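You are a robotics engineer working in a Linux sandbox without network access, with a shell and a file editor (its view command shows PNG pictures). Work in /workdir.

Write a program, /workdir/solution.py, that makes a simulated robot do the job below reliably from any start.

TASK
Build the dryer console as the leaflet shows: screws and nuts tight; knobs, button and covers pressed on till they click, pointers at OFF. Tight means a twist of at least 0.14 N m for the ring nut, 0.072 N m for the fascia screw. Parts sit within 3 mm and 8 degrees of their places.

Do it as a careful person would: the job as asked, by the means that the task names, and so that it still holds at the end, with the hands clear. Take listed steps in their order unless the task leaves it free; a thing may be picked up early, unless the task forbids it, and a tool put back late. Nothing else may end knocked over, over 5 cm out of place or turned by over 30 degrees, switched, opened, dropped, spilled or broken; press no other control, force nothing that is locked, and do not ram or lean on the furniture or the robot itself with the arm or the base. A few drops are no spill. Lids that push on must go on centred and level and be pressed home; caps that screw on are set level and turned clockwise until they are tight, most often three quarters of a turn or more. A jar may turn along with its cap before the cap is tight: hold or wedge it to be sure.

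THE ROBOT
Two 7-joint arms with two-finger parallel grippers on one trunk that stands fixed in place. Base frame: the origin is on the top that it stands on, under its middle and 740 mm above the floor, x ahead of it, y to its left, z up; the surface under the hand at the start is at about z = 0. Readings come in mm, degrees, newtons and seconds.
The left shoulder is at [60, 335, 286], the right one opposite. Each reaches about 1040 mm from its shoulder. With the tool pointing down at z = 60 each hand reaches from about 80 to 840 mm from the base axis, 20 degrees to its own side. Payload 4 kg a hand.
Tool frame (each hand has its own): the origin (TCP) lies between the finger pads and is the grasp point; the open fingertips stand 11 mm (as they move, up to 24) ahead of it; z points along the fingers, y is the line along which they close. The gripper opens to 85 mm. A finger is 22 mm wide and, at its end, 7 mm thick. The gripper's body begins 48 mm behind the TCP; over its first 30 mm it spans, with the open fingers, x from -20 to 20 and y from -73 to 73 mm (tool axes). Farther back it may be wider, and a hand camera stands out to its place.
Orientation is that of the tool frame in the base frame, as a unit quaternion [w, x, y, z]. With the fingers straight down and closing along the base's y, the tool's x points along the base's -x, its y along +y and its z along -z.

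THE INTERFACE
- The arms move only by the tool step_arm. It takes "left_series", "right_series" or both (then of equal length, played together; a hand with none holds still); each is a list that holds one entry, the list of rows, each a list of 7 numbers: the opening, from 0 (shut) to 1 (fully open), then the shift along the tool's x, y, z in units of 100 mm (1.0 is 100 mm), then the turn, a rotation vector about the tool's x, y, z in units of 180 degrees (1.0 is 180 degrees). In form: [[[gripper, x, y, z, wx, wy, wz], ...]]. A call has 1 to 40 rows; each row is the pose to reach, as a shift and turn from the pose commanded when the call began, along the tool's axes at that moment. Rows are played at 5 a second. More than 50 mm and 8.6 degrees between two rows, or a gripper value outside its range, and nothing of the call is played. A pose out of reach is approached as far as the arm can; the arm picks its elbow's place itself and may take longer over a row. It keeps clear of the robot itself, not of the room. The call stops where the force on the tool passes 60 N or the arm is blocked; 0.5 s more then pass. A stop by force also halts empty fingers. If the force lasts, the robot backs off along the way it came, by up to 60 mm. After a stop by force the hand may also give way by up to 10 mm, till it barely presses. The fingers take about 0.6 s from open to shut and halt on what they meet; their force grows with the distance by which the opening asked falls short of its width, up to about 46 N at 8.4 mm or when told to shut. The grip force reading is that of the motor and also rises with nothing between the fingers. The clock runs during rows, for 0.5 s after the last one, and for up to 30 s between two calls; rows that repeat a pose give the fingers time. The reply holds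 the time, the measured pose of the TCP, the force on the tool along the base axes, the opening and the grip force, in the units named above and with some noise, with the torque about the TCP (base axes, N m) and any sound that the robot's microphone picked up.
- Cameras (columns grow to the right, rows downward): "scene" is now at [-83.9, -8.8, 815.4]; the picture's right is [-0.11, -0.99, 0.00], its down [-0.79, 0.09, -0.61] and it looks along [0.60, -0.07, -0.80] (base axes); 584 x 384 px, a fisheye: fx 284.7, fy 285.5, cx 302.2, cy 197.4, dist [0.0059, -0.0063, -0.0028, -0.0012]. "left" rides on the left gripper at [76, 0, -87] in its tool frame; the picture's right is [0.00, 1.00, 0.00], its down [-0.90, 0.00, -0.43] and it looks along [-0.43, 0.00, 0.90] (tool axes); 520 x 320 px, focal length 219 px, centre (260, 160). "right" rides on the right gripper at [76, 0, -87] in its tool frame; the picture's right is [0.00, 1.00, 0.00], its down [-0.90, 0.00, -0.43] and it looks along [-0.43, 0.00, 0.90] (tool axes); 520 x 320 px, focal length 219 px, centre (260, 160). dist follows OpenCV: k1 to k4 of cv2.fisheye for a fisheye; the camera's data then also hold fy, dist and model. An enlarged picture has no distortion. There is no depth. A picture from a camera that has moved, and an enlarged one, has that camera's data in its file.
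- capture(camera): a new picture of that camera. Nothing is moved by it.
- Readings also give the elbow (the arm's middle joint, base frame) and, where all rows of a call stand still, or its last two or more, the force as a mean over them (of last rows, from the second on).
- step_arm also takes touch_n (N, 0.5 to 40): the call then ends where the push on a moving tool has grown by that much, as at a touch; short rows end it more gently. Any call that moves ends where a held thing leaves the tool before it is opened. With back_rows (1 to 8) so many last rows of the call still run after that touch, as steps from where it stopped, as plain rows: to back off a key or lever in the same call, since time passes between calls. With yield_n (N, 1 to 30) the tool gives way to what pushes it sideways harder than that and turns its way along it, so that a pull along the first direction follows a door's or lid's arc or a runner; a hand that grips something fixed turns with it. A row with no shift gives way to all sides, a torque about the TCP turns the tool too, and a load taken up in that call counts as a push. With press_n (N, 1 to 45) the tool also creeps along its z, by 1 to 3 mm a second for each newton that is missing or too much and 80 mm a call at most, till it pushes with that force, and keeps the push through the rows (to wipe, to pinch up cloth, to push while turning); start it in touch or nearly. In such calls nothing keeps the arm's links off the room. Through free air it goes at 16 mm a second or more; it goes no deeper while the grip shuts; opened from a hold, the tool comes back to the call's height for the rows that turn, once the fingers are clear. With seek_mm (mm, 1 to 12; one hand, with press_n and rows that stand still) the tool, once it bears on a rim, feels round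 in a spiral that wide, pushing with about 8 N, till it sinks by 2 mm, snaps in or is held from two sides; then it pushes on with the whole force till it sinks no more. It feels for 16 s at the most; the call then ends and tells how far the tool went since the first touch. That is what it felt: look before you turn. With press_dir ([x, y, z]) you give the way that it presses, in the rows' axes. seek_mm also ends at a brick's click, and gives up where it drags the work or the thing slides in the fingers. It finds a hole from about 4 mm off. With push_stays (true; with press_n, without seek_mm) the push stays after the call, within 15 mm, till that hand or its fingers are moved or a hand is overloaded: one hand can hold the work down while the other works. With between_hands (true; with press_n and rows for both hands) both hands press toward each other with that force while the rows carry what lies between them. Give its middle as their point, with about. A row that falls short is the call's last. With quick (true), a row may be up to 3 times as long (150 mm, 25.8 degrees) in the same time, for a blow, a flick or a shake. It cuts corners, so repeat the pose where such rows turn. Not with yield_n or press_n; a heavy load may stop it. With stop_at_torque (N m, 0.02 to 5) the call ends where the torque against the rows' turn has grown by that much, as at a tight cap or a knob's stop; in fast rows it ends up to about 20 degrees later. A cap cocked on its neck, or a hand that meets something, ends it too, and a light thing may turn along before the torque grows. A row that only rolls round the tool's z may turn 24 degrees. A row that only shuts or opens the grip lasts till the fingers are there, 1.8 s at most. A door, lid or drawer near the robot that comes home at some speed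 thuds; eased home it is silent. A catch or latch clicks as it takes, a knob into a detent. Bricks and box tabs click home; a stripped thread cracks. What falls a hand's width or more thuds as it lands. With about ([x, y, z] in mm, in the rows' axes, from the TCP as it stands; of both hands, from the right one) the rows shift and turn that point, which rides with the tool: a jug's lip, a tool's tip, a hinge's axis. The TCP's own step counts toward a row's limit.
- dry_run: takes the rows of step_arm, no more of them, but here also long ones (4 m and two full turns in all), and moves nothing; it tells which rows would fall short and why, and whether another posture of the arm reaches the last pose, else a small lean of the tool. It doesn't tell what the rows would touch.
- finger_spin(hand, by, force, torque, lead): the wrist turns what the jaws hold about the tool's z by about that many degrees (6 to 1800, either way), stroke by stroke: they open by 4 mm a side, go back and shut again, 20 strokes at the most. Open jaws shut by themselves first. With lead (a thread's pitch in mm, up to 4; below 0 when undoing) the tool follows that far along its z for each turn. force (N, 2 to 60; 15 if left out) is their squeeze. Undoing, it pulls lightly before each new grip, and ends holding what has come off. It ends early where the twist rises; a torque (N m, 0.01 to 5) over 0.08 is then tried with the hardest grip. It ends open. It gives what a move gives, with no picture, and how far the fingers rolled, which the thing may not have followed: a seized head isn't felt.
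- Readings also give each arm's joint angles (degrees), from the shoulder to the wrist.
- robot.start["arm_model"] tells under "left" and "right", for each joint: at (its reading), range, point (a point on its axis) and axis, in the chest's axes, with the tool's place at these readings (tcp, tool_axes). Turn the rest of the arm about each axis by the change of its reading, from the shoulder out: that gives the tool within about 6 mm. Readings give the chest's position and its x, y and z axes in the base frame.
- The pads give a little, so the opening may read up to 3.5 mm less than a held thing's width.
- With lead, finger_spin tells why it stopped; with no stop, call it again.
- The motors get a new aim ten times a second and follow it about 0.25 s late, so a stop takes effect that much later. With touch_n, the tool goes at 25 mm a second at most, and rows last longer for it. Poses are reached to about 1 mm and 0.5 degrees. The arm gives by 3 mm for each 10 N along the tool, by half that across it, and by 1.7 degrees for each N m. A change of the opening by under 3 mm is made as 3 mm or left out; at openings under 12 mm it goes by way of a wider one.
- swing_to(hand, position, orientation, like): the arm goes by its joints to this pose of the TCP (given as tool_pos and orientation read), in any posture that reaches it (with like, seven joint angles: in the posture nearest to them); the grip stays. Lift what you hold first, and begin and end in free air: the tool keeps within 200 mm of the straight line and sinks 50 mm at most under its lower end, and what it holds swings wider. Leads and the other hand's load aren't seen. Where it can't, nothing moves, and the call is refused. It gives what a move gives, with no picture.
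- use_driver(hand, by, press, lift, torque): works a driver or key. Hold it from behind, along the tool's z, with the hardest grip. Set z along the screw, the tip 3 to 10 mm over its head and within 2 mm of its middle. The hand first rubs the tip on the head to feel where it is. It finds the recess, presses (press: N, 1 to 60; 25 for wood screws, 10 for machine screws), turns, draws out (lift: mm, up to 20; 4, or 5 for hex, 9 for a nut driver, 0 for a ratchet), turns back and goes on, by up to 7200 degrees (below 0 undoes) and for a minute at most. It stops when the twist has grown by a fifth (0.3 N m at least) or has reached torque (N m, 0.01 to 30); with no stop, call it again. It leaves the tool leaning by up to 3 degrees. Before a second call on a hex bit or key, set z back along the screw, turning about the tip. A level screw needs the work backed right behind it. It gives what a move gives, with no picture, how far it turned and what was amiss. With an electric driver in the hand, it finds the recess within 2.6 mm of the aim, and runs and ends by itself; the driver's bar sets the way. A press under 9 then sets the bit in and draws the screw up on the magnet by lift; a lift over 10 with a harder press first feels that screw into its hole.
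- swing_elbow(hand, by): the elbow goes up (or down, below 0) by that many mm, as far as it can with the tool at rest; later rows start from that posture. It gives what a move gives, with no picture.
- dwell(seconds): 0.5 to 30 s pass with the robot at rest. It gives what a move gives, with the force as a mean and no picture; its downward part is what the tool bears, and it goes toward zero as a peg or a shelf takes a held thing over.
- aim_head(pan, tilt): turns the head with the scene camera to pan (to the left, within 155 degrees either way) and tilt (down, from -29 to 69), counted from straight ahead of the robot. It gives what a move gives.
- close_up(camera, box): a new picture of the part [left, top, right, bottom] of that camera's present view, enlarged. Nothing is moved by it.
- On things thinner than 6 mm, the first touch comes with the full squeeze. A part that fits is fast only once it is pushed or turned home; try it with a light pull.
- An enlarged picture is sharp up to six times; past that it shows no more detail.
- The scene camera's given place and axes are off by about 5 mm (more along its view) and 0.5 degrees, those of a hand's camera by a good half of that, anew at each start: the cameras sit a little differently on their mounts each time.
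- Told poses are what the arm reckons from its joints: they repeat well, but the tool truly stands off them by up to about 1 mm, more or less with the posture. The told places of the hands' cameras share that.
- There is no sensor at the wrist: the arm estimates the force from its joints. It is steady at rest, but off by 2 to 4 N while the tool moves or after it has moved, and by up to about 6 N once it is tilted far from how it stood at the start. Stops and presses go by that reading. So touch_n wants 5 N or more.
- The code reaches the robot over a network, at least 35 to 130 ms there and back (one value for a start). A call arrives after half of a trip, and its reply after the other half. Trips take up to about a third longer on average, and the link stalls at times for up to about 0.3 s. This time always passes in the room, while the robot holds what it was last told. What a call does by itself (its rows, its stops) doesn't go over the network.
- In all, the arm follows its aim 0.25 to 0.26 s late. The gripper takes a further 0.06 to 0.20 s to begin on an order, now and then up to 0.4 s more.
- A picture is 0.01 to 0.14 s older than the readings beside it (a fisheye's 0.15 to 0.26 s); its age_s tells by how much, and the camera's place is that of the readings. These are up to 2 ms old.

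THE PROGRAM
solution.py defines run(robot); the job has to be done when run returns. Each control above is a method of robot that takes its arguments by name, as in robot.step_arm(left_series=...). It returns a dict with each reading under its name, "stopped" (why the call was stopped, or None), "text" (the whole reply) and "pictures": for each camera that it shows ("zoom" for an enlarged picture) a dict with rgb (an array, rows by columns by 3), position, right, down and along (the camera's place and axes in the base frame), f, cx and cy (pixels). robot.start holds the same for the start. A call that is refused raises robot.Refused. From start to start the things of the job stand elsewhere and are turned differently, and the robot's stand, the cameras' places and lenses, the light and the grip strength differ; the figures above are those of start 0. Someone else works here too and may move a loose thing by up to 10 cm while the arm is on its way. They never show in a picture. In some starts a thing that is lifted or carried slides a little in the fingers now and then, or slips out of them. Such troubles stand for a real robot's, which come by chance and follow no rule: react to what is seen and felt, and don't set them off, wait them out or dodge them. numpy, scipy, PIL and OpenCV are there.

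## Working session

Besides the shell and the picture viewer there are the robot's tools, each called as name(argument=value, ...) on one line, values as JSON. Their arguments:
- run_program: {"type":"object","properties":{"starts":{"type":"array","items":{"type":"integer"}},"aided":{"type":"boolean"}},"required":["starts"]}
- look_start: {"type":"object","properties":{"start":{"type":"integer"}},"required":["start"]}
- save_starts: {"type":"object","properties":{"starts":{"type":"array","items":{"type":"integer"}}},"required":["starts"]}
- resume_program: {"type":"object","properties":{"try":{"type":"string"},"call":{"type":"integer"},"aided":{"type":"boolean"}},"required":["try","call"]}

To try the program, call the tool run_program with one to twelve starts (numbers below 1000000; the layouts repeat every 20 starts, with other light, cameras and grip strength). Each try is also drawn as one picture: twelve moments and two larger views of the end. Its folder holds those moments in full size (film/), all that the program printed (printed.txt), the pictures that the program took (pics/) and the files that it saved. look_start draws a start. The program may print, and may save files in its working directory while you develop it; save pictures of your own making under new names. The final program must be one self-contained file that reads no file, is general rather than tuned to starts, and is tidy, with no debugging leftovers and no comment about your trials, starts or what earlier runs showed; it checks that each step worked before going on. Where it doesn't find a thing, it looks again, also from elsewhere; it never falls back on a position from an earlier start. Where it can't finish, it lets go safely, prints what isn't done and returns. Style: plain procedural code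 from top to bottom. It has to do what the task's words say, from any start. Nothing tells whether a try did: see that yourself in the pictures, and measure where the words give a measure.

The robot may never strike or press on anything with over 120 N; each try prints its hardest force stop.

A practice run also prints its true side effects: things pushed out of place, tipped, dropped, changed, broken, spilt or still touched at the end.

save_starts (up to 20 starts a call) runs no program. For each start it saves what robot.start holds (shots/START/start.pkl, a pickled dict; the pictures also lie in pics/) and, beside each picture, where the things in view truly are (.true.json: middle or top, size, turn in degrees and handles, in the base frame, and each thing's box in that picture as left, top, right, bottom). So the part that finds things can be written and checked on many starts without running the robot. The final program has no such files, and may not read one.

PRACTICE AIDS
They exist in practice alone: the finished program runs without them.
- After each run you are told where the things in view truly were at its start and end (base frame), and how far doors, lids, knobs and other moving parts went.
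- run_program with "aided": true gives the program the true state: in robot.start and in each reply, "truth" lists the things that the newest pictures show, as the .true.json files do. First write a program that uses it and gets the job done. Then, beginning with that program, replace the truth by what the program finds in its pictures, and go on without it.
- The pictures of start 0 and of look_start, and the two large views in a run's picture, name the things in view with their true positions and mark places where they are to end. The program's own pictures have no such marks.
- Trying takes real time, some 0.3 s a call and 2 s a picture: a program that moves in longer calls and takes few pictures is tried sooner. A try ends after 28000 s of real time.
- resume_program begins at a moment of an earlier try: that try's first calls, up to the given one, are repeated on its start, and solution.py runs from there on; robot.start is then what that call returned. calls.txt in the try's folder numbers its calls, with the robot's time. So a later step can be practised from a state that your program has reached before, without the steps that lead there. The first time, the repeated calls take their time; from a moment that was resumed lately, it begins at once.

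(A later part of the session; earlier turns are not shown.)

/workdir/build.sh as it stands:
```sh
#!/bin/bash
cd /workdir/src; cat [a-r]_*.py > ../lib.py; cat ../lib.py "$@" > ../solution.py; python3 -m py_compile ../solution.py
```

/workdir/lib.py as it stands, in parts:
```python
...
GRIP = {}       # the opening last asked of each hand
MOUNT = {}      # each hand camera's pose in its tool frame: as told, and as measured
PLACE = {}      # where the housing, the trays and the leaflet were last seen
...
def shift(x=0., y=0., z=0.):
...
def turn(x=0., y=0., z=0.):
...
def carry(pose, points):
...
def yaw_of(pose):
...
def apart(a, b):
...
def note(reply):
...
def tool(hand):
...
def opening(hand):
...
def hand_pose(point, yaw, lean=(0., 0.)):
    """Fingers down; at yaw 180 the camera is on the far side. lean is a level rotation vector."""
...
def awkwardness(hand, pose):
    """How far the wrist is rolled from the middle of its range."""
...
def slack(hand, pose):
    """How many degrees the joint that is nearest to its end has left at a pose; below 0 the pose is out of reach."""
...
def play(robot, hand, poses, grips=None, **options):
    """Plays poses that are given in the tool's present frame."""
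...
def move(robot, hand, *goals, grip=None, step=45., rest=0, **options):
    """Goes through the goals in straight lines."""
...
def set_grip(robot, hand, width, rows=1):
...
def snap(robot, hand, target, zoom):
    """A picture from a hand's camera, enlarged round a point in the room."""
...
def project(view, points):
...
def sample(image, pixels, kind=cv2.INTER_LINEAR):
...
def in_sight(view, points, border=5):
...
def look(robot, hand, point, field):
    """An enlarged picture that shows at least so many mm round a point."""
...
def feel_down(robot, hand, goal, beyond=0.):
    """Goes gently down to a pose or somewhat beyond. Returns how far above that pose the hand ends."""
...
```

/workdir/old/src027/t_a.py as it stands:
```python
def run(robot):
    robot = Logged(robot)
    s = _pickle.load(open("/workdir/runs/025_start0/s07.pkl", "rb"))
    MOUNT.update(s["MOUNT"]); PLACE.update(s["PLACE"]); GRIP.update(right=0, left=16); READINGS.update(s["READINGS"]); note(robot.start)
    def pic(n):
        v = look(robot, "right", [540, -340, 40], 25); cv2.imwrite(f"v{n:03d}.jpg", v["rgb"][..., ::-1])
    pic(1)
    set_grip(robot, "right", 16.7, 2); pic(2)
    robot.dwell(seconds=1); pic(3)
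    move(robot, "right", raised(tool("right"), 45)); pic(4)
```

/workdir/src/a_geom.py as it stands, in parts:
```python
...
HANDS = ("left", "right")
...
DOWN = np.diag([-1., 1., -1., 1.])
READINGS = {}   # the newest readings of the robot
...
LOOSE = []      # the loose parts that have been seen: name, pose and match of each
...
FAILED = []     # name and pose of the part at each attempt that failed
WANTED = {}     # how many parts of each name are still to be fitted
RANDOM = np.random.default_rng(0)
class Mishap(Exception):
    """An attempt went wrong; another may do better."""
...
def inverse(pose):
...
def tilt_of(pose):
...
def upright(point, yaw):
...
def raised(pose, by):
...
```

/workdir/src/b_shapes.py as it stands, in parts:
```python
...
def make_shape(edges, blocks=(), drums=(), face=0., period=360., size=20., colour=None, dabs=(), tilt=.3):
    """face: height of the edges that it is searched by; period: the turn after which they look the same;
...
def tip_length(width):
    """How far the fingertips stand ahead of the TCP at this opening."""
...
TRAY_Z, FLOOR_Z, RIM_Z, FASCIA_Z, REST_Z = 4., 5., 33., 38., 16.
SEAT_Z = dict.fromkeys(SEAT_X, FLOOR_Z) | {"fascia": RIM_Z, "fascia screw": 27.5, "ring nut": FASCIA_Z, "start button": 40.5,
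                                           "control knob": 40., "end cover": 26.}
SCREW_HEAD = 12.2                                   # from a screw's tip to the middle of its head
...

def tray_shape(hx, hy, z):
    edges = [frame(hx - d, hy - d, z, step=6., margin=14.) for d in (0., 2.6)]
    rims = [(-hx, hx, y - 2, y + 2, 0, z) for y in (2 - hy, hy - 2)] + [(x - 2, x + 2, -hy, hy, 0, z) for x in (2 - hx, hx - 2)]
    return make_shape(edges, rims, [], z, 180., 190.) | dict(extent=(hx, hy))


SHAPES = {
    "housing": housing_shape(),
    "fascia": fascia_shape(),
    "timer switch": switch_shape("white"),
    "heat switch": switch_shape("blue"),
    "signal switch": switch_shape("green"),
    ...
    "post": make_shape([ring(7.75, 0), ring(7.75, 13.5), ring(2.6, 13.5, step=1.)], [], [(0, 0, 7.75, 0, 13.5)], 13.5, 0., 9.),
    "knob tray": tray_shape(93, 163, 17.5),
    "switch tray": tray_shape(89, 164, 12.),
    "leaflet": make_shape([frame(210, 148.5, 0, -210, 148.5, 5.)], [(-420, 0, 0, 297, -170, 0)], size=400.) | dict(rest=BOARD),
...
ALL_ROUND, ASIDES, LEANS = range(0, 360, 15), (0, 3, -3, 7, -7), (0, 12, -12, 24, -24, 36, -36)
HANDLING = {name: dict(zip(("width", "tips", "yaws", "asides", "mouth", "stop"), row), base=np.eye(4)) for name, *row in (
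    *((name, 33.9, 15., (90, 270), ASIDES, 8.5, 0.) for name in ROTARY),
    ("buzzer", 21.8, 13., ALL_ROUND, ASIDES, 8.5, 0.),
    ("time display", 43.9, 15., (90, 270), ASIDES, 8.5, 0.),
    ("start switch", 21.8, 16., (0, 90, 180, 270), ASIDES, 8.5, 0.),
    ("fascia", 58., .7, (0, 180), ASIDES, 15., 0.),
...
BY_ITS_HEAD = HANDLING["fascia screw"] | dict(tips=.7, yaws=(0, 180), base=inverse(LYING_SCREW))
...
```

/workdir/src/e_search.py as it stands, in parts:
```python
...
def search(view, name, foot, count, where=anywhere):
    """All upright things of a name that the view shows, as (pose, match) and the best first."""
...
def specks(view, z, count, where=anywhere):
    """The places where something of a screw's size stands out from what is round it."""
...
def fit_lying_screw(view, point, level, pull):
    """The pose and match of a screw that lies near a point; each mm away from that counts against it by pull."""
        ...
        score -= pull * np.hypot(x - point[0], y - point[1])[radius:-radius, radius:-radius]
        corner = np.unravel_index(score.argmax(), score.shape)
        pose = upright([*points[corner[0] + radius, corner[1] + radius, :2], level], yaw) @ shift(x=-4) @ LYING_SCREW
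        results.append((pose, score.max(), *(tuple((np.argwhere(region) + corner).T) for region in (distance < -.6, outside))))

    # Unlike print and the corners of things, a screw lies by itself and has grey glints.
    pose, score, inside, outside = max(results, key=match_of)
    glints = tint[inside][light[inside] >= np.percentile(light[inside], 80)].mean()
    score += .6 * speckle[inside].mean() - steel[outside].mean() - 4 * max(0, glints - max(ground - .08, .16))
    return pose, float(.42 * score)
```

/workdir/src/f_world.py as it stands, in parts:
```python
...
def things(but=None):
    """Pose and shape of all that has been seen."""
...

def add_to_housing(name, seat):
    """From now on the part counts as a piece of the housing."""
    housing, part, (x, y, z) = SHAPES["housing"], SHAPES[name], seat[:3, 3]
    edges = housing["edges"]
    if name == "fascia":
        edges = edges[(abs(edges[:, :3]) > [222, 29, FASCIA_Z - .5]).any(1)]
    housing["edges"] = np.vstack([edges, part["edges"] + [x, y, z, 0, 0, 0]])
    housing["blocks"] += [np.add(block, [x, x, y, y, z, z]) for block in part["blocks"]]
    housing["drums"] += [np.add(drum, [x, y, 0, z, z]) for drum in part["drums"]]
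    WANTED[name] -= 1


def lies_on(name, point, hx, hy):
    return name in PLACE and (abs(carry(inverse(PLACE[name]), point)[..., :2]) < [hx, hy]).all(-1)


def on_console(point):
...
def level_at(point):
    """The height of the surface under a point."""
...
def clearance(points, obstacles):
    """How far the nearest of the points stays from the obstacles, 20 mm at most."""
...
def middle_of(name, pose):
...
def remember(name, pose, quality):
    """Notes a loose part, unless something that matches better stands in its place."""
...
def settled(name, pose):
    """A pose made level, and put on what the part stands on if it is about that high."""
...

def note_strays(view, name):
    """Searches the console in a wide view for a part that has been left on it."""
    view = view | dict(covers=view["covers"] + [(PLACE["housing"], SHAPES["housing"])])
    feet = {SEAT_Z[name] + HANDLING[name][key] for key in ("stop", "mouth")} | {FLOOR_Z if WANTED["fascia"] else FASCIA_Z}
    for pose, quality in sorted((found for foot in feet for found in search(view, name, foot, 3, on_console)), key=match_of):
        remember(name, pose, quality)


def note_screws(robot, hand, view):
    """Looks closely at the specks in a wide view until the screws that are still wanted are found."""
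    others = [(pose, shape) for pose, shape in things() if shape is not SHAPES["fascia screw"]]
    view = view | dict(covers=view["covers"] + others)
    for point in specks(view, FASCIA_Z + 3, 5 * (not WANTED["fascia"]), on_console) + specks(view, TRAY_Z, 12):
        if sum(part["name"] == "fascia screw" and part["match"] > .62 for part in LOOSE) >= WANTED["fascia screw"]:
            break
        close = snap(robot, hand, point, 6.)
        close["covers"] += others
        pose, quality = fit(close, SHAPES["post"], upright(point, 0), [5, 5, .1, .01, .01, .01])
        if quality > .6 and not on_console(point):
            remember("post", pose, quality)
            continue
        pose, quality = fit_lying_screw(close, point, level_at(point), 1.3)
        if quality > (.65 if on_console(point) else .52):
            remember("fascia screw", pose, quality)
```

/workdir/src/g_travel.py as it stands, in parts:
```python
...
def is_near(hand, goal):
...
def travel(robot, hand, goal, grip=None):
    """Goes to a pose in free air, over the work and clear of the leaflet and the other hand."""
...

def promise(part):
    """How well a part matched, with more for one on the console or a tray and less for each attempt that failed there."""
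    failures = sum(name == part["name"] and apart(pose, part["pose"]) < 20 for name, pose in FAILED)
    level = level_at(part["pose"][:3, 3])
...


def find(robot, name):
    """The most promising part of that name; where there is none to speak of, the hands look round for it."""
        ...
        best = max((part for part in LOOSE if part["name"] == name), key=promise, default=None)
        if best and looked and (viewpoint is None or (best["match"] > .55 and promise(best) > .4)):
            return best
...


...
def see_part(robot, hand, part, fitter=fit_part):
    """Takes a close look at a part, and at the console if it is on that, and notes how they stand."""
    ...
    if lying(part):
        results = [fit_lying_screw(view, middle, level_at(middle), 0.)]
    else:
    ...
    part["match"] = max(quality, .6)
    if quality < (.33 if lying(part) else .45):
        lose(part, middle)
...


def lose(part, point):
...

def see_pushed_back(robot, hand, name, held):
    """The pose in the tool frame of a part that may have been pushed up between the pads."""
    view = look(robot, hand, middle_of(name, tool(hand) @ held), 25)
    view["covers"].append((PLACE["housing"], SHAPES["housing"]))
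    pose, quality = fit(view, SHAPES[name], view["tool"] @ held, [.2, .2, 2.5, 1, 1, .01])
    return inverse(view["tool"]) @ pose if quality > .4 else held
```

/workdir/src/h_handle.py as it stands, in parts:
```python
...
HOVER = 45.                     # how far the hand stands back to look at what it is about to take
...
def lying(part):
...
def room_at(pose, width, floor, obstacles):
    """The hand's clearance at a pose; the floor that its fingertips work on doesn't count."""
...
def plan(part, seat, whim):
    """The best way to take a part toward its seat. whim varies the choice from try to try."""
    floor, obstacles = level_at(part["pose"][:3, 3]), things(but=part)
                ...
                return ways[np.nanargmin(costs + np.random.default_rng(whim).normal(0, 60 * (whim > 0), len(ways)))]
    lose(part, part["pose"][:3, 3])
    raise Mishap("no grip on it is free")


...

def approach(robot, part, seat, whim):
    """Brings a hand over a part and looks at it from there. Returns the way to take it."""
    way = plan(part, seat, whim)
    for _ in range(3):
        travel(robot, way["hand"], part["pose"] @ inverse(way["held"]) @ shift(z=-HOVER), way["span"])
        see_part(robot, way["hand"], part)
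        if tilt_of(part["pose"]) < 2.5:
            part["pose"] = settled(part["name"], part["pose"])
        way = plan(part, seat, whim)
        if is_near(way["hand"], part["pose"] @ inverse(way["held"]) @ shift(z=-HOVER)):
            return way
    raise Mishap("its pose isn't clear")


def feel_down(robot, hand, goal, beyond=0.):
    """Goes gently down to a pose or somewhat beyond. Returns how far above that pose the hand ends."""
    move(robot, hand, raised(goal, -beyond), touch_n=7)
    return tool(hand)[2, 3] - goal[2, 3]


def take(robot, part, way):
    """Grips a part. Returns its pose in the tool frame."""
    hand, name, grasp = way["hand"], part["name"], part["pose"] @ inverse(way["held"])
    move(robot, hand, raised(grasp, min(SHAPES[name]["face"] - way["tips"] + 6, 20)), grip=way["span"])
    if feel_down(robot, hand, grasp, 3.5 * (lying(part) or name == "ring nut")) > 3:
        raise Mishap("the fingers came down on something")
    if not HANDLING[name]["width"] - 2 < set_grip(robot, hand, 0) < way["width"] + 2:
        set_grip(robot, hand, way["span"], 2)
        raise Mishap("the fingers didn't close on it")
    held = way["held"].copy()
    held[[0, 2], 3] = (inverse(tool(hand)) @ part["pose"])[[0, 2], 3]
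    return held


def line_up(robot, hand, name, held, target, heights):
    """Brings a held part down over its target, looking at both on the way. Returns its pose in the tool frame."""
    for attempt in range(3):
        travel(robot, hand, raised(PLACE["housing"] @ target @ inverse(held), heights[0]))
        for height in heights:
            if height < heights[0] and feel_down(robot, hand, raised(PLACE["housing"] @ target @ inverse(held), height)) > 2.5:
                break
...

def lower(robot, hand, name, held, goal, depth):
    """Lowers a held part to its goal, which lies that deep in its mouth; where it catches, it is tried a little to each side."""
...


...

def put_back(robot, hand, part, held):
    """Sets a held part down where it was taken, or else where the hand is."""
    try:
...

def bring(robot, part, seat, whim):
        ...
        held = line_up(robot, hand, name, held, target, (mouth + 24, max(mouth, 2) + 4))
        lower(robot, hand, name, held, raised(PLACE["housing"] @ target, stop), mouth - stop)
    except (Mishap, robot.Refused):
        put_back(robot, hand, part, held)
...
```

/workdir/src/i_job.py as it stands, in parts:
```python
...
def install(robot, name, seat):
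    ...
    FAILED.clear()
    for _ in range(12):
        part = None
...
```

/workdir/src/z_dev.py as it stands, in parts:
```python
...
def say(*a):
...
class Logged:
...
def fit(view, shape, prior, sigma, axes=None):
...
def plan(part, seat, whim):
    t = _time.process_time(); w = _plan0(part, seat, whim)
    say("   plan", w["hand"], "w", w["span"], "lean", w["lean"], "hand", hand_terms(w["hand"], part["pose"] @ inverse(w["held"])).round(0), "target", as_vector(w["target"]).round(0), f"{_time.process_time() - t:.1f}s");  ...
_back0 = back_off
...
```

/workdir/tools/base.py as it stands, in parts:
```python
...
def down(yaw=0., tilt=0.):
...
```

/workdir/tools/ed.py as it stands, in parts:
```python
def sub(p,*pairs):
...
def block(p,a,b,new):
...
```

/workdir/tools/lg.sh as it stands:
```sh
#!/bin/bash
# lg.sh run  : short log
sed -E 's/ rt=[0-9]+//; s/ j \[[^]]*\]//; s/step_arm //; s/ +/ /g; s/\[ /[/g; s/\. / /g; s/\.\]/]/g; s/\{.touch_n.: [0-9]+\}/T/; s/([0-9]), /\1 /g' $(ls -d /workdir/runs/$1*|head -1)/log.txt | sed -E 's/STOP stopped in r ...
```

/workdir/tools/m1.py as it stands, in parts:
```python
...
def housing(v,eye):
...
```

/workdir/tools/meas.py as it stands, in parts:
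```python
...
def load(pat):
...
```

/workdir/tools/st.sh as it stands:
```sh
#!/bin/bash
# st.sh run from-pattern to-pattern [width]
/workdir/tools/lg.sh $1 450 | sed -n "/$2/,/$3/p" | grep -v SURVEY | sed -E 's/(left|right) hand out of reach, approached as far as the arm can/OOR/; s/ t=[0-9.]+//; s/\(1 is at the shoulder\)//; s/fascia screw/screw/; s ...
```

View /workdir/view/a.png

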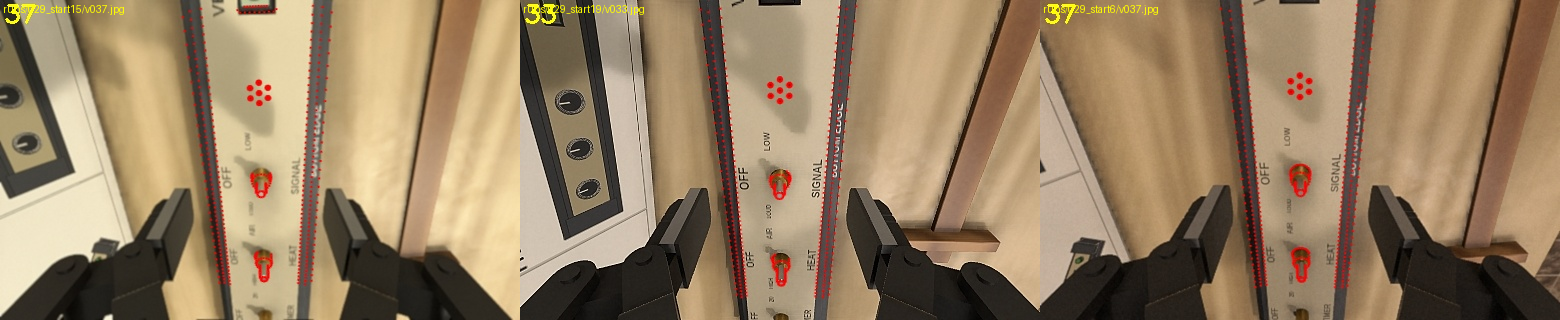

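```bash
cd /workdir && tools/st.sh 029_start19 "== step 6" "== step 7" 140 | grep -v "fit" | tail -16; grep -n "^15[5-9]\|^160" runs/029_start19/calls.txt | cut -c1-150; cat src/t_a.py
```

```text
151 travel<line_up r 7 [473.1 -119.5 91.9] F [1.3 -0.6 -0.4] w 58.0 40.9 
154 feel_down<line_up r 1 T [473.7 -118.2 70.8] F [1.2 -0.7 0.4] w 58.0 40.8 
156 lower r 1 [473.7 -117.7 70.4] F [1.6 -0.9 0.4] w 58.0 41.2 
157 feel_down<lower r 1 T [474.0 -118.0 55.9] F [2.4 -1.1 2.4] w 58.0 40.5 TOUCH 
158 lower r 1 [473.0 -118.3 57.4] F [2.2 -0.6 0.2] w 58.0 41.1 
159 lower r 1 [474.9 -117.6 59.1] F [1.5 -0.5 0.4] w 58.0 41.1 
160 feel_down<lower r 1 T [475.0 -117.6 56.1] F [1.2 0.1 1.8] w 58.0 40.8 TOUCH 
161 lower r 1 [475.0 -116.6 58.5] F [1.6 -0.4 0.0] w 58.0 40.7 
162 lower r 1 [472.2 -118.0 58.9] F [2.2 0.1 0.0] w 58.0 41.0 
163 feel_down<lower r 1 T [472.3 -118.0 55.8] F [1.7 -0.9 1.7] w 58.0 40.8 TOUCH 
164 lower r 1 [471.9 -118.2 58.1] F [2.3 -1.0 0.3] w 58.0 40.5 
165 lower r 1 [473.3 -116.6 58.9] F [1.4 -2.2 0.6] w 58.0 41.1 
166 feel_down<lower r 1 T [473.9 -116.6 56.2] F [0.4 -2.3 2.0] w 58.0 40.8 TOUCH 
167 release r 2 [473.7 -115.9 56.5] F [0.9 -0.4 1.4] w 66.4 0.0 
168 release r 2 [473.1 -116.0 101.8] F [0.6 -0.5 1.2] w 66.4 0.0 
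== step 7 screw call 169
155:155 197.9 s close_up
156:156 198.9 s step_arm
157:157 200.5 s step_arm
158:158 201.2 s step_arm
159:159 202.0 s step_arm
160:160 203.1 s step_arm
def run(robot):
    import glob
    s=_pickle.load(open("/workdir/runs/029_start17/s07.pkl","rb")); MOUNT.update(s["MOUNT"]); PLACE.update(s["PLACE"]); READINGS.update(s["READINGS"])
    robot=Logged(robot); note(robot.start); GRIP.update(left=85,right=0); h="right"
    p=[475,-383,40]; n=[0]
    def pic():
        n[0]+=1; cv2.imwrite(f"v{n[0]:03d}.jpg",look(robot,h,p,45)["rgb"][...,::-1])
    pic(); set_grip(robot,h,opening(h)+8,2); pic()
    move(robot,h,raised(tool(h),44.9)); pic()
```

```bash
cd /workdir && cat > src/t_a.py <<'E'
def run(robot):
    import glob
    note(robot.start); h="right"
    S=[_pickle.load(open(f,"rb")) for f in glob.glob("/workdir/runs/029_start*/s07.pkl")+["/workdir/runs/027_start3/s07.pkl"] if "029_start3" not in f]
    s=min(S,key=lambda s:apart(s["PLACE"]["housing"],tool(h))); MOUNT.update(s["MOUNT"]); PLACE.update(s["PLACE"])
    robot=Logged(robot); GRIP.update(left=85,right=0); n=[0]
    p=carry(PLACE["housing"],[108,0,40])
    def pic():
        n[0]+=1; cv2.imwrite(f"v{n[0]:03d}.jpg",look(robot,"left",p,15)["rgb"][...,::-1])
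    move(robot,"left",hand_pose(carry(PLACE["housing"],[184,0,200]),yaw_of(PLACE["housing"])))
    move(robot,"left",hand_pose(carry(PLACE["housing"],[184,0,100]),yaw_of(PLACE["housing"])))
    pic()
    for i in range(3):
        play(robot,h,[shift(2*np.cos(a),2*np.sin(a),1.)@turn(z=.5*np.sin(2.4*a)) for a in np.radians(np.arange(0,1080,60))]+[np.eye(4)])
        feel_down(robot,h,tool(h),5); pic()
        if tool(h)[2,3]<54.3: break
E
./build.sh z_dev.py t_a.py; grep -h "^[0-9]* .*feel_down<lower" runs/029_start{15,6}/log.txt runs/027_start3/log.txt | grep "w 5[78]" | cut -c1-100 | head -14; grep -A3 "== step 6" runs/029_start{19,15,6,13}/log.txt runs/027_start3/log.txt | grep plan | cut -c1-130
```

```text
163 t=207.8 rt=533 feel_down<lower step_arm r 1 {'touch_n': 7} [473.2, -169.1, 56.4] F [-0.6, 0.6, 1
166 t=210.4 rt=544 feel_down<lower step_arm r 1 {'touch_n': 7} [474.5, -168.9, 56.4] F [-0.9, 0.8, 0
169 t=213.0 rt=556 feel_down<lower step_arm r 1 {'touch_n': 7} [472.5, -168.8, 56.5] F [0.5, 0.4, 0.
172 t=215.5 rt=567 feel_down<lower step_arm r 1 {'touch_n': 7} [474.5, -167.8, 57.0] F [-0.6, -0.4, 
155 t=193.7 rt=500 feel_down<lower step_arm r 1 {'touch_n': 7} [503.9, -252.5, 57.0] F [-0.7, -1.0, 
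158 t=196.4 rt=510 feel_down<lower step_arm r 1 {'touch_n': 7} [504.1, -252.4, 57.1] F [-2.1, -1.0, 
161 t=198.9 rt=521 feel_down<lower step_arm r 1 {'touch_n': 7} [502.5, -252.2, 57.1] F [-0.3, -1.3, 
164 t=201.5 rt=533 feel_down<lower step_arm r 1 {'touch_n': 7} [503.9, -251.5, 57.1] F [-0.4, -2.0, 
151 t=213.6 rt=574 feel_down<lower step_arm r 1 {'touch_n': 7} [455.3, -299.5, 67.5] F [0.2, -1.3, -
154 t=216.3 rt=583 feel_down<lower step_arm r 1 {'touch_n': 7} [456.4, -299.6, 67.0] F [-0.9, -0.8, 
157 t=219.0 rt=593 feel_down<lower step_arm r 1 {'touch_n': 7} [454.1, -299.1, 68.0] F [-0.6, -0.4, 
160 t=221.6 rt=601 feel_down<lower step_arm r 1 {'touch_n': 7} [455.7, -297.2, 67.8] F [-0.7, -0.2, 
163 t=224.8 rt=614 feel_down<lower step_arm r 1 {'touch_n': 7} [455.5, -300.5, 56.3] F [0.1, 0.3, 1.
166 t=227.4 rt=625 feel_down<lower step_arm r 1 {'touch_n': 7} [455.7, -299.0, 57.2] F [-2.2, -2.3, 
runs/029_start19/log.txt-   plan right w 70.0 lean 0 hand [616. -75.  36. 276.   0.   0.] target [ 0.  0. 33.  0.  0.  0.] 0.0s
runs/029_start15/log.txt-   plan right w 70.0 lean 0 hand [ 608. -187.   36.  270.    0.    0.] target [ 0.  0. 33.  0.  0.  0.] 0
runs/029_start6/log.txt-   plan right w 70.0 lean 0 hand [ 659. -248.   37.  277.    0.   -1.] target [ 0.  0. 33.  0.  0.  0.] 0.
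runs/029_start13/log.txt-   plan right w 70.0 lean 0 hand [ 664. -248.   37.  266.   -1.    0.] target [ 0.  0. 33.  0.  0.  0.] 0
runs/027_start3/log.txt-   plan right w 70.0 hand [ 589. -307.   36.  260.    0.   -0.] target [ 0.  0. 33.  0.  0.  0.] 0.0s
```

```bash
cd /workdir && sed -i '/move(robot,"left"/d; s/look(robot,"left",p,15)/look(robot,h,p,26)/' src/t_a.py && ./build.sh z_dev.py t_a.py
```

```text
(no output)
```

resume_program(try="029_start19", call=157)

```text
start 19: the program ran to its end; ended at 206 s after 4 calls; force stops 0; side effects: dc base is still touched; dc fascia is still touched; picture: runs/031_start19/film.png
truly, at the start (base frame, mm): console housing middle [473.0, -119.0, 17.0], turned 98.0 degrees; timer switch middle [656.0, -501.0, 32.0], turned 93.0 degrees; heat switch middle [584.0, -505.0, 32.0], turned 93.0 degrees; signal switch middle [728.0, -498.0, 32.0], turned 93.0 degrees; buzzer middle [727.0, -413.0, 17.0], turned 93.0 degrees; time display middle [652.0, -416.0, 21.0], turned 93.0 degrees; start switch middle [583.0, -420.0, 26.0], turned 93.0 degrees; console fascia middle [618.0, -75.0, 19.0], turned 96.0 degrees; ring nut middle [636.0, 270.0, 8.0], turned 93.0 degrees; control knob middle [639.0, 213.0, 17.0], turned 93.0 degrees; ring nut middle [570.0, 266.0, 8.0], turned 93.0 degrees; control knob middle [573.0, 209.0, 17.0], turned 93.0 degrees; ring nut middle [504.0, 262.0, 8.0], turned 93.0 degrees; control knob middle [507.0, 205.0, 17.0], turned 93.0 degrees; start button middle [444.0, 204.0, 11.0], turned 93.0 degrees; fascia screw middle [444.0, 245.0, 8.0], turned 150.0 degrees
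truly, at the end (base frame, mm): console housing middle [473.0, -119.0, 16.0], turned 98.0 degrees; heat switch middle [480.0, -200.0, 33.0], turned 98.0 degrees; signal switch middle [471.0, -128.0, 33.0], turned 98.0 degrees; buzzer middle [467.0, -71.0, 18.0], turned 102.0 degrees; time display middle [455.0, -12.0, 21.0], turned 98.0 degrees; start switch middle [450.0, 48.0, 26.0], turned 98.0 degrees; console fascia middle [473.0, -117.0, 36.0], turned 98.0 degrees; ring nut middle [636.0, 270.0, 8.0], turned 93.0 degrees; control knob middle [639.0, 213.0, 17.0], turned 93.0 degrees; ring nut middle [570.0, 266.0, 8.0], turned 93.0 degrees; control knob middle [573.0, 209.0, 17.0], turned 93.0 degrees; ring nut middle [504.0, 262.0, 8.0], turned 93.0 degrees; control knob middle [507.0, 205.0, 17.0], turned 93.0 degrees; start button middle [444.0, 204.0, 11.0], turned 93.0 degrees; fascia screw middle [444.0, 245.0, 8.0], turned 150.0 degrees; end cover middle [498.0, -506.0, 15.0], turned 93.0 degrees
```

resume_program(try="029_start13", call=174)

```text
start 13: the program ran to its end; ended at 257 s after 4 calls; force stops 0; side effects: dc fascia is still touched; picture: runs/032_start13/film.png
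truly, at the start (base frame, mm): console housing middle [530.0, -250.0, 17.0], turned 88.0 degrees; timer switch middle [645.0, -651.0, 32.0], turned 92.0 degrees; heat switch middle [573.0, -653.0, 32.0], turned 92.0 degrees; signal switch middle [717.0, -649.0, 32.0], turned 92.0 degrees; buzzer middle [717.0, -564.0, 17.0], turned 92.0 degrees; time display middle [642.0, -566.0, 21.0], turned 92.0 degrees; start switch middle [573.0, -568.0, 26.0], turned 92.0 degrees; console fascia middle [665.0, -247.0, 19.0], turned 86.0 degrees; ring nut middle [671.0, 100.0, 8.0], turned 92.0 degrees; control knob middle [673.0, 43.0, 17.0], turned 92.0 degrees; ring nut middle [605.0, 98.0, 8.0], turned 92.0 degrees; control knob middle [607.0, 41.0, 17.0], turned 92.0 degrees; ring nut middle [539.0, 96.0, 8.0], turned 92.0 degrees; control knob middle [541.0, 39.0, 17.0], turned 92.0 degrees; start button middle [465.0, 109.0, 11.0], turned -112.0 degrees; end cover middle [487.0, -653.0, 15.0], turned 92.0 degrees
truly, at the end (base frame, mm): console housing middle [530.0, -250.0, 17.0], turned 88.0 degrees; heat switch middle [524.0, -332.0, 33.0], turned 88.0 degrees; signal switch middle [526.0, -258.0, 33.0], turned 88.0 degrees; time display middle [530.0, -141.0, 22.0], turned 88.0 degrees; console fascia middle [529.0, -249.0, 36.0], turned 88.0 degrees; ring nut middle [671.0, 100.0, 8.0], turned 92.0 degrees; control knob middle [673.0, 43.0, 17.0], turned 92.0 degrees; ring nut middle [605.0, 98.0, 8.0], turned 92.0 degrees; control knob middle [607.0, 41.0, 17.0], turned 92.0 degrees; ring nut middle [539.0, 96.0, 8.0], turned 92.0 degrees; control knob middle [541.0, 39.0, 17.0], turned 92.0 degrees; start button middle [465.0, 109.0, 11.0], turned -112.0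 degrees; end cover middle [443.0, -547.0, 13.0], turned -166.0 degrees; fascia rest middle [665.0, -247.0, 8.0], turned 86.0 degrees; teal towel middle [361.0, 316.0, 20.0], its own corners [[439.0, 336.0, 3.0], [338.0, 239.0, 4.0], [224.0, 335.0, 3.0], [420.0, 417.0, 5.0]], 31% lying open; dryer console leaflet middle [270.0, -336.0, 133.0], turned 84.0 degrees
```

```bash
cd /workdir && cut -c1-120 runs/03[12]_*/log.txt; python3 tools/mont.py view/a.png 2 1 runs/03[12]_*/v00*.jpg
```

```text
2 t=204.9 rt=20 run<<module> step_arm r 19  [473.3, -117.9, 55.7] F [2.0, -0.8, -0.6] w 58.0 40.5 j [13, 42, -22, 101, 2
3 t=205.7 rt=22 feel_down<run step_arm r 1 {'touch_n': 7} [473.7, -118.0, 52.6] F [1.7, -0.9, 2.3] w 58.0 40.7 j [13, 42
2 t=255.7 rt=20 run<<module> step_arm r 19  [529.3, -247.7, 56.4] F [1.1, -0.2, -1.5] w 57.9 38.9 j [-3, 42, -19, 99, 19
3 t=256.5 rt=24 feel_down<run step_arm r 1 {'touch_n': 7} [529.7, -248.0, 52.7] F [0.2, -0.5, 2.2] w 57.9 38.6 j [-2, 43
```

View /workdir/view/a.png

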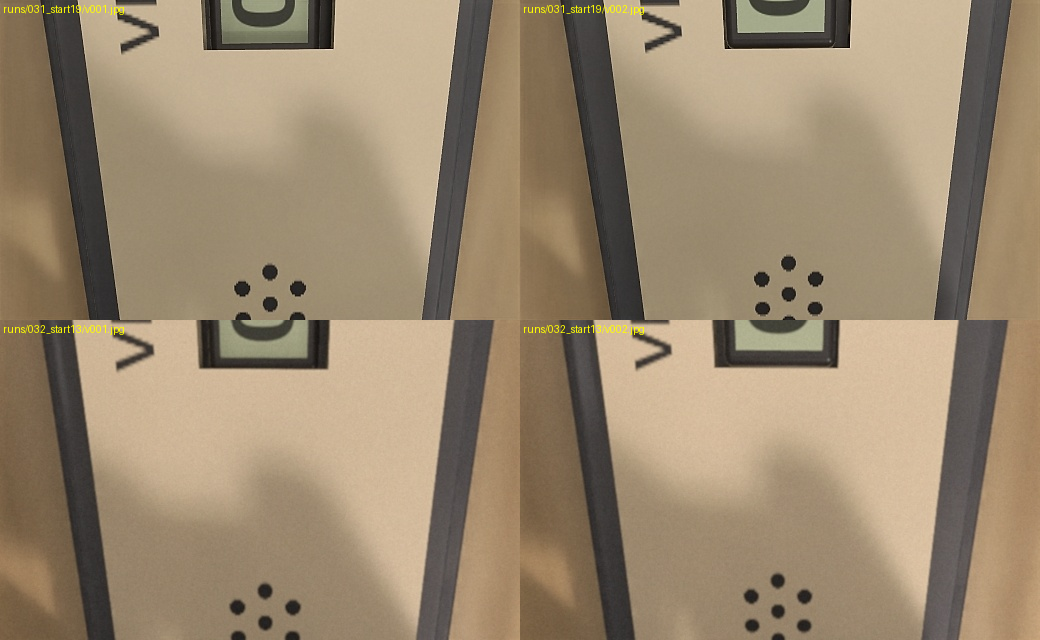

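```bash
cd /workdir && cat > /tmp/sdv.py <<'E'
import sys; sys.path.insert(0,'/workdir/tools')
from sv import *
ims=[]
for d in sorted(glob.glob('/workdir/runs/02[79]*')):
    try: s=pickle.load(open(d+'/s00.pkl','rb')); T=s['PLACE']['knob tray']; v=pickle.load(open(d+('/p05.pkl' if '029' in d else '/p04.pkl'),'rb'))
    except Exception: continue
    y,x=np.meshgrid(np.arange(-180,180.),np.arange(0,110.)); P=carry(T,np.dstack([x,y,0*x+14]))
    im=sample(v['rgb'],project(v,P)).copy()
    cv2.rectangle(im,(180-125,42),(180-10,76),(255,0,0),1); cv2.rectangle(im,(180-10,54),(180+90,64),(255,0,0),1); ims.append(im)
ims=ims[:16]
cv2.imwrite('/workdir/view/a.png',np.vstack([np.hstack(ims[i:i+4]) for i in range(0,16,4)])[...,::-1])
E
python3 /tmp/sdv.py
```

```text
(no output)
```

View /workdir/view/a.png

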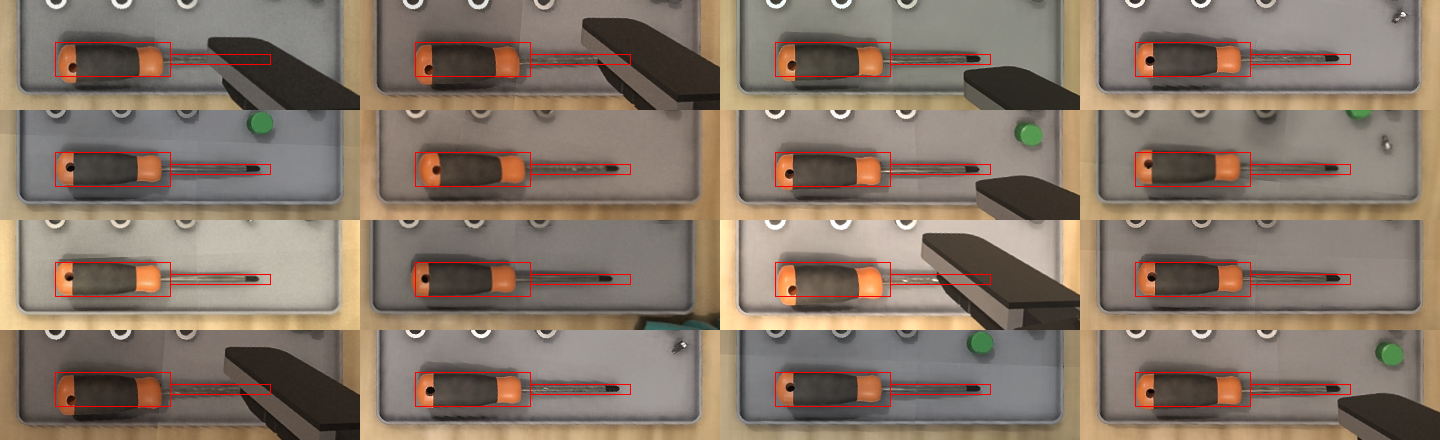

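```bash
cd /workdir && python3 - <<'E'
import sys; sys.path.insert(0,'tools')
from ed import *
sub('a_geom.py',('''WANTED = {}     # how many''','''FITTED = []     # name and seat of each part that has been fitted
WANTED = {}     # how many'''))
sub('b_shapes.py',('def tray_shape(hx, hy, z):','def tray_shape(hx, hy, z, tools):'),
 ('make_shape(edges, rims, [], z, 180., 190.)','make_shape(edges, rims + tools, [], z, 180., 190.)'),
 ('tray_shape(93, 163, 17.5)','tray_shape(93, 163, 17.5, [(43, 75, -125, -18, 0, 34), (55, 62, -18, 80, 0, 18)])'),
 ('tray_shape(89, 164, 12.)','tray_shape(89, 164, 12., [])'))
sub('e_search.py',('max(0, glints - max(ground - .08, .16))','max(0, glints - ground + (.08 if level > TRAY_Z else -.06))'))
block('f_world.py','def add_to_housing','def lies_on','''def add_to_housing(name, seat):
    """From now on the part counts as a piece of the housing; the fascia's edges do once its screws hold it."""
    housing, part, (x, y, z) = SHAPES["housing"], SHAPES[name], seat[:3, 3]
    FITTED.append((name, seat))
    WANTED[name] -= 1
    housing["blocks"] += [np.add(block, [x, x, y, y, z, z]) for block in part["blocks"]]
    housing["drums"] += [np.add(drum, [x, y, 0, z, z]) for drum in part["drums"]]
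    housing["edges"] = np.vstack([housing["edges"], part["edges"] + [x, y, z, 0, 0, 0]])
    if name == "fascia":
        housing["edges"] = housing["edges"][(abs(housing["edges"][:, :3]) > [222, 29, FASCIA_Z]).any(1)]
    if name == "fascia screw" and not WANTED[name]:
        housing["edges"] = np.vstack([housing["edges"], SHAPES["fascia"]["edges"] + [0, 0, RIM_Z, 0, 0, 0]])


''')
block('f_world.py','def note_strays',None,'''def note_strays(view, name):
    """Searches the console in a wide view for a part that has been left on it."""
    view = view | dict(covers=view["covers"] + [(PLACE["housing"], SHAPES["housing"])])
    feet = {SEAT_Z[name] + HANDLING[name][key] for key in ("stop", "mouth")} | {FLOOR_Z if WANTED["fascia"] else FASCIA_Z}
    for pose, quality in sorted((found for foot in feet for found in search(view, name, foot, 4, on_console)), key=match_of):
        if quality > .55 and not any(other == name and apart(PLACE["housing"] @ seat, pose) < 18 for other, seat in FITTED):
            remember(name, pose, quality)


def promise(part):
    """How well a part matched, with more for one on the console or a tray and less for each attempt that failed there."""
    failures = sum(name == part["name"] and apart(pose, part["pose"]) < 20 for name, pose in FAILED)
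    level = level_at(part["pose"][:3, 3])
    return part["match"] + (.1 * (level > 0) + .3 * (level > TRAY_Z) if part["match"] > .55 else -.2) - .14 * failures


def note_screws(robot, hand, view):
    """Looks closely at the specks in a wide view, and after a mishap all over the console, till the screws are found."""
    others = [(pose, shape) for pose, shape in things() if shape is not SHAPES["fascia screw"]]
    view = view | dict(covers=view["covers"] + others)
    points = specks(view, TRAY_Z, 12)
    if FAILED:
        patches = carry(PLACE["housing"], list(product(range(-216, 217, 27), (-17, 17), [FASCIA_Z + 3])))
        points += [point for point in patches[in_sight(view, patches)] if apart(shift(*point), view["camera"]) < 190]
    for point in points:
        if sum(part["name"] == "fascia screw" and min(part["match"], promise(part)) > .6 for part in LOOSE) >= WANTED["fascia screw"]:
            break
        close = snap(robot, hand, point, 6.)
        close["covers"] += others
        pose, quality = fit(close, SHAPES["post"], upright(point, 0), [5, 5, .1, .01, .01, .01])
        if quality > .6 and not on_console(point):
            remember("post", pose, quality)
            continue
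        pose, quality = fit_lying_screw(close, point, level_at(point), .003)
        if quality > (.4 if on_console(point) else .47) and in_sight(close, carry(pose, [[0, 0, 5], [0, 0, SCREW_HEAD]])).all():
            remember("fascia screw", pose, quality)
''')
block('g_travel.py','def promise','def find','')
sub('g_travel.py',('(viewpoint is None or (best["match"] > .55 and promise(best) > .4))','(viewpoint is None or promise(best) > .4)'),
 ('level_at(middle), 0.)]','level_at(middle), .015)]'),('(.33 if lying(part)','(.38 if lying(part)'))
block('g_travel.py','def see_pushed_back',None,'''def see_pushed_back(robot, hand, name, held):
    """The pose in the tool frame of a part that may have been pushed up between the pads."""
    view = look(robot, hand, middle_of(name, tool(hand) @ held), 25)
    view["covers"].append((PLACE["housing"], SHAPES["housing"]))
    pose, quality = fit(view, SHAPES[name], view["tool"] @ held, [.2, .2, 2.5, 1, 1, .01])
    return inverse(view["tool"]) @ pose if quality > .4 else held


def see_fascia_offset(robot, hand, held, seat):
    """How far the fascia's hole under a held screw stands beside the housing's thread."""
    axes = upright((PLACE["housing"] @ seat)[:3, 3], yaw_of(PLACE["housing"]))
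    view = look(robot, hand, carry(axes, [0, 0, 15]), 45)
    view["covers"].append((view["tool"] @ held, SHAPES["fascia screw"]))
    home = PLACE["housing"] @ shift(z=RIM_Z)
    pose, quality = max((fit(view, SHAPES["fascia"], home, [by, by, .05, .02, .02, .3], axes) for by in (1.5, 4)), key=match_of)
    return (pose @ inverse(home) @ axes - axes)[:2, 3] * (quality > .45)
''')
sub('h_handle.py',('''    lose(part, part["pose"][:3, 3])
    raise Mishap("no grip on it is free")
''','''    return None
'''),('"""The best way to take a part toward its seat. whim','"""The best way to take a part toward its seat, if there is any. whim'))
block('h_handle.py','def approach','def feel_down','''def approach(robot, part, seat, whim):
    """Brings a hand over a part and looks at it from there. Returns the way to take it."""
    for looks in range(4):
        way = plan(part, seat, whim)
        if way is None and lying(part):
            drag_clear(robot, part)
            continue
        if way is None:
            break
        hover = part["pose"] @ inverse(way["held"]) @ shift(z=-HOVER)
        if looks and is_near(way["hand"], hover):
            return way
        travel(robot, way["hand"], hover, way["span"])
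        see_part(robot, way["hand"], part)
        if tilt_of(part["pose"]) < 2.5:
            part["pose"] = settled(part["name"], part["pose"])
    lose(part, part["pose"][:3, 3])
    raise Mishap("no grip on it is free")


def drag_clear(robot, part):
    """Draws a screw that is hemmed in toward the open, with the shut fingertips on its head."""
    ground, obstacles = part["pose"] @ BY_ITS_HEAD["base"], things(but=part)
    strokes = [np.outer([.3, .6, 1], carry(turn(z=yaw), [25, 0, 0])) for yaw in (0, 180, -30, 30, 150, 210)]
    stroke = max(strokes, key=lambda steps: sum(clearance(carry(ground, [step + [0, 0, 5]]), obstacles) for step in steps))[-1]

    def ease(choice):
        poses = [ground @ shift(*share * stroke) @ choice[1] for share in (0, 1)]
        return min(min(slack(choice[0], pose), room_at(pose, 0, 0., obstacles), 4) for pose in poses) - awkwardness(choice[0], poses[0]) / 300

    touches = [turn(z=yaw) @ shift(0, aside, 9) @ DOWN @ turn(y=lean) @ shift(z=-tip_length(0))
               for aside, lean, yaw in product((0, 4, -4), LEANS[:3], ALL_ROUND)]
    hand, touch = max(product(HANDS, touches), key=ease)
    if ease((hand, touch)) < -1:
        return
    travel(robot, hand, raised(ground @ touch, HOVER), 15)
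    see_part(robot, hand, part)
    ground = part["pose"] @ BY_ITS_HEAD["base"]
    move(robot, hand, raised(ground @ touch, 12), grip=0, rest=2)
    feel_down(robot, hand, ground @ touch, 6.)
    drag = shift(*ground[:3, :3] @ stroke)
    move(robot, hand, raised(tool(hand), -1.5), raised(drag @ tool(hand), -1.5), step=4.)
    move(robot, hand, raised(tool(hand), 6), step=3.)
    move(robot, hand, raised(tool(hand), HOVER), grip=20)
    part["pose"] = drag @ part["pose"]
    see_part(robot, hand, part)


''')
block('h_handle.py','def lower','def put_back','''def wiggle(robot, hand):
    """Rubs a held part round on what it has caught on."""
    turns = np.radians(np.arange(0, 1080, 60))
    play(robot, hand, [shift(2 * np.cos(a), 2 * np.sin(a), 1.) @ turn(z=.5 * np.sin(2.4 * a)) for a in turns] + [np.eye(4)])


def lower(robot, hand, name, held, goal, depth):
    """Lowers a held part to its goal, which lies that deep in its mouth; where it catches, it is tried a little to each side."""
    tries = [(0, 0, 0)] + [(r * np.cos(a), r * np.sin(a), r * np.sin(2.4 * a) * min(1, 60 / SHAPES[name]["size"]))
                           for r in (1.2, 2.2) for a in np.radians([0, 180, 90, 270, 45, 225, 135, 315])]
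    gaps = [depth]
    for x, y, yaw in tries:
        aim = shift(x, y) @ shift(*goal[:3, 3]) @ turn(z=yaw) @ shift(*-goal[:3, 3]) @ goal @ inverse(held)
        move(robot, hand, raised(aim, gaps[-1] + 2.5))
        gap = feel_down(robot, hand, aim, 3.)
        if name == "fascia" and 1.5 < gap < 7:
            wiggle(robot, hand)
            gap = feel_down(robot, hand, aim, 3.)
        if name == "fascia screw" and 0 < depth and gap < 3:
            feel_down(robot, hand, aim, 2.)
            held = see_pushed_back(robot, hand, name, held)
            gap = (tool(hand) @ held)[2, 3] - goal[2, 3]
        gaps.append(gap)
        goes_no_deeper = sum(other < depth - 3 for other in gaps) >= (8 if name == "fascia" else 4) and gap < min(gaps) + .7
        if gap < 2.2 or not depth or goes_no_deeper:
            return
        move(robot, hand, raised(tool(hand), 2.5))
    raise Mishap("it doesn't go into its place")


def ease_off(robot, hand):
    """Takes the hand's push off what it has set down."""
    push = READINGS[hand + "_force"][2]
    if push > 4:
        play(robot, hand, [inverse(tool(hand)) @ raised(tool(hand), .2 * push)])


def stand_screw(robot, hand, held, target):
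    """Stands a held screw in the fascia's hole, and draws that hole over the thread with it."""
    mouth, stop = HANDLING["fascia screw"]["mouth"], HANDLING["fascia screw"]["stop"]
    offset = see_fascia_offset(robot, hand, held, target)
    lower(robot, hand, "fascia screw", held, shift(*offset, stop) @ PLACE["housing"] @ target, mouth - stop)
    if np.linalg.norm(offset) > 1.2:
        ease_off(robot, hand)
        over_thread = shift(*-offset) @ tool(hand)
        move(robot, hand, raised(tool(hand), 1.), raised(over_thread, 1.), step=1.)
        feel_down(robot, hand, over_thread, 1.5)


def release(robot, hand):
    ease_off(robot, hand)
    set_grip(robot, hand, opening(hand) + 8, 3)
    move(robot, hand, raised(tool(hand), 6), raised(tool(hand), HOVER))


''')
sub('h_handle.py',('''        lower(robot, hand, name, held, raised(PLACE["housing"] @ target, stop), mouth - stop)
''','''        if name == "fascia screw" and mouth:
            stand_screw(robot, hand, held, target)
        else:
            lower(robot, hand, name, held, raised(PLACE["housing"] @ target, stop), mouth - stop)
'''))
sub('i_job.py',('range(12)','range(16)'))
sub('z_dev.py',('''    say("   plan", w["hand"]''','''    if w is None: return say("   plan NONE")
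    say("   plan", w["hand"]'''))
E
./build.sh z_dev.py; python3 tools/chk.py; cat tools/t9.py
```

```text
undefined set()
unused {'run', 'ANYHOW'}
import sys,time,os; sys.path.insert(0,'/workdir/tools')
from sv import *
np.set_printoptions(precision=1,suppress=True,linewidth=170)
d=glob.glob(f'/workdir/runs/{sys.argv[1]}')[0]
s=pickle.load(open(d+'/s00.pkl','rb'))
PLACE.update(s['PLACE']); LOOSE[:]=s['LOOSE']; WANTED.update(s['WANTED']); READINGS.update(s['READINGS'])
only=sys.argv[2:] 
I=lambda a:' '.join(str(int(round(x))) for x in a)
for name,seat in STEPS:
    parts=[p for p in LOOSE if p['name']==name and p['match']>.55]
    if not parts: print(sys.argv[1],name,'MISSING'); add_to_housing(name,seat); continue
    part=max(parts,key=promise)
    for i in range(4):
        t=time.time()
        try: w=plan(part,seat,0)
        except Mishap as e: print(sys.argv[1],name,e,time.time()-t); break
        pl=PLACE['housing']@w['target']@inverse(w['held'])
        if not only or any(o in name for o in only) or w['lean'] or i: print(sys.argv[1],name[-6:],w['hand'][0],round(w['span']),w['lean'],'|',I(hand_terms(w['hand'],part['pose']@inverse(w['held']))[:4]),'->',I(w['target'][[0,2],3]),'| tilt',I([tilt_of(pl@DOWN)]),f'slack {slack(w["hand"],pl):.0f} room {w["room"]:.0f} {time.time()-t:.1f}s')
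        part['pose']=raised(PLACE['housing']@w['target'],w['stop'])
        if is_on(part,seat): break
    forget(part); add_to_housing(name,seat)
```

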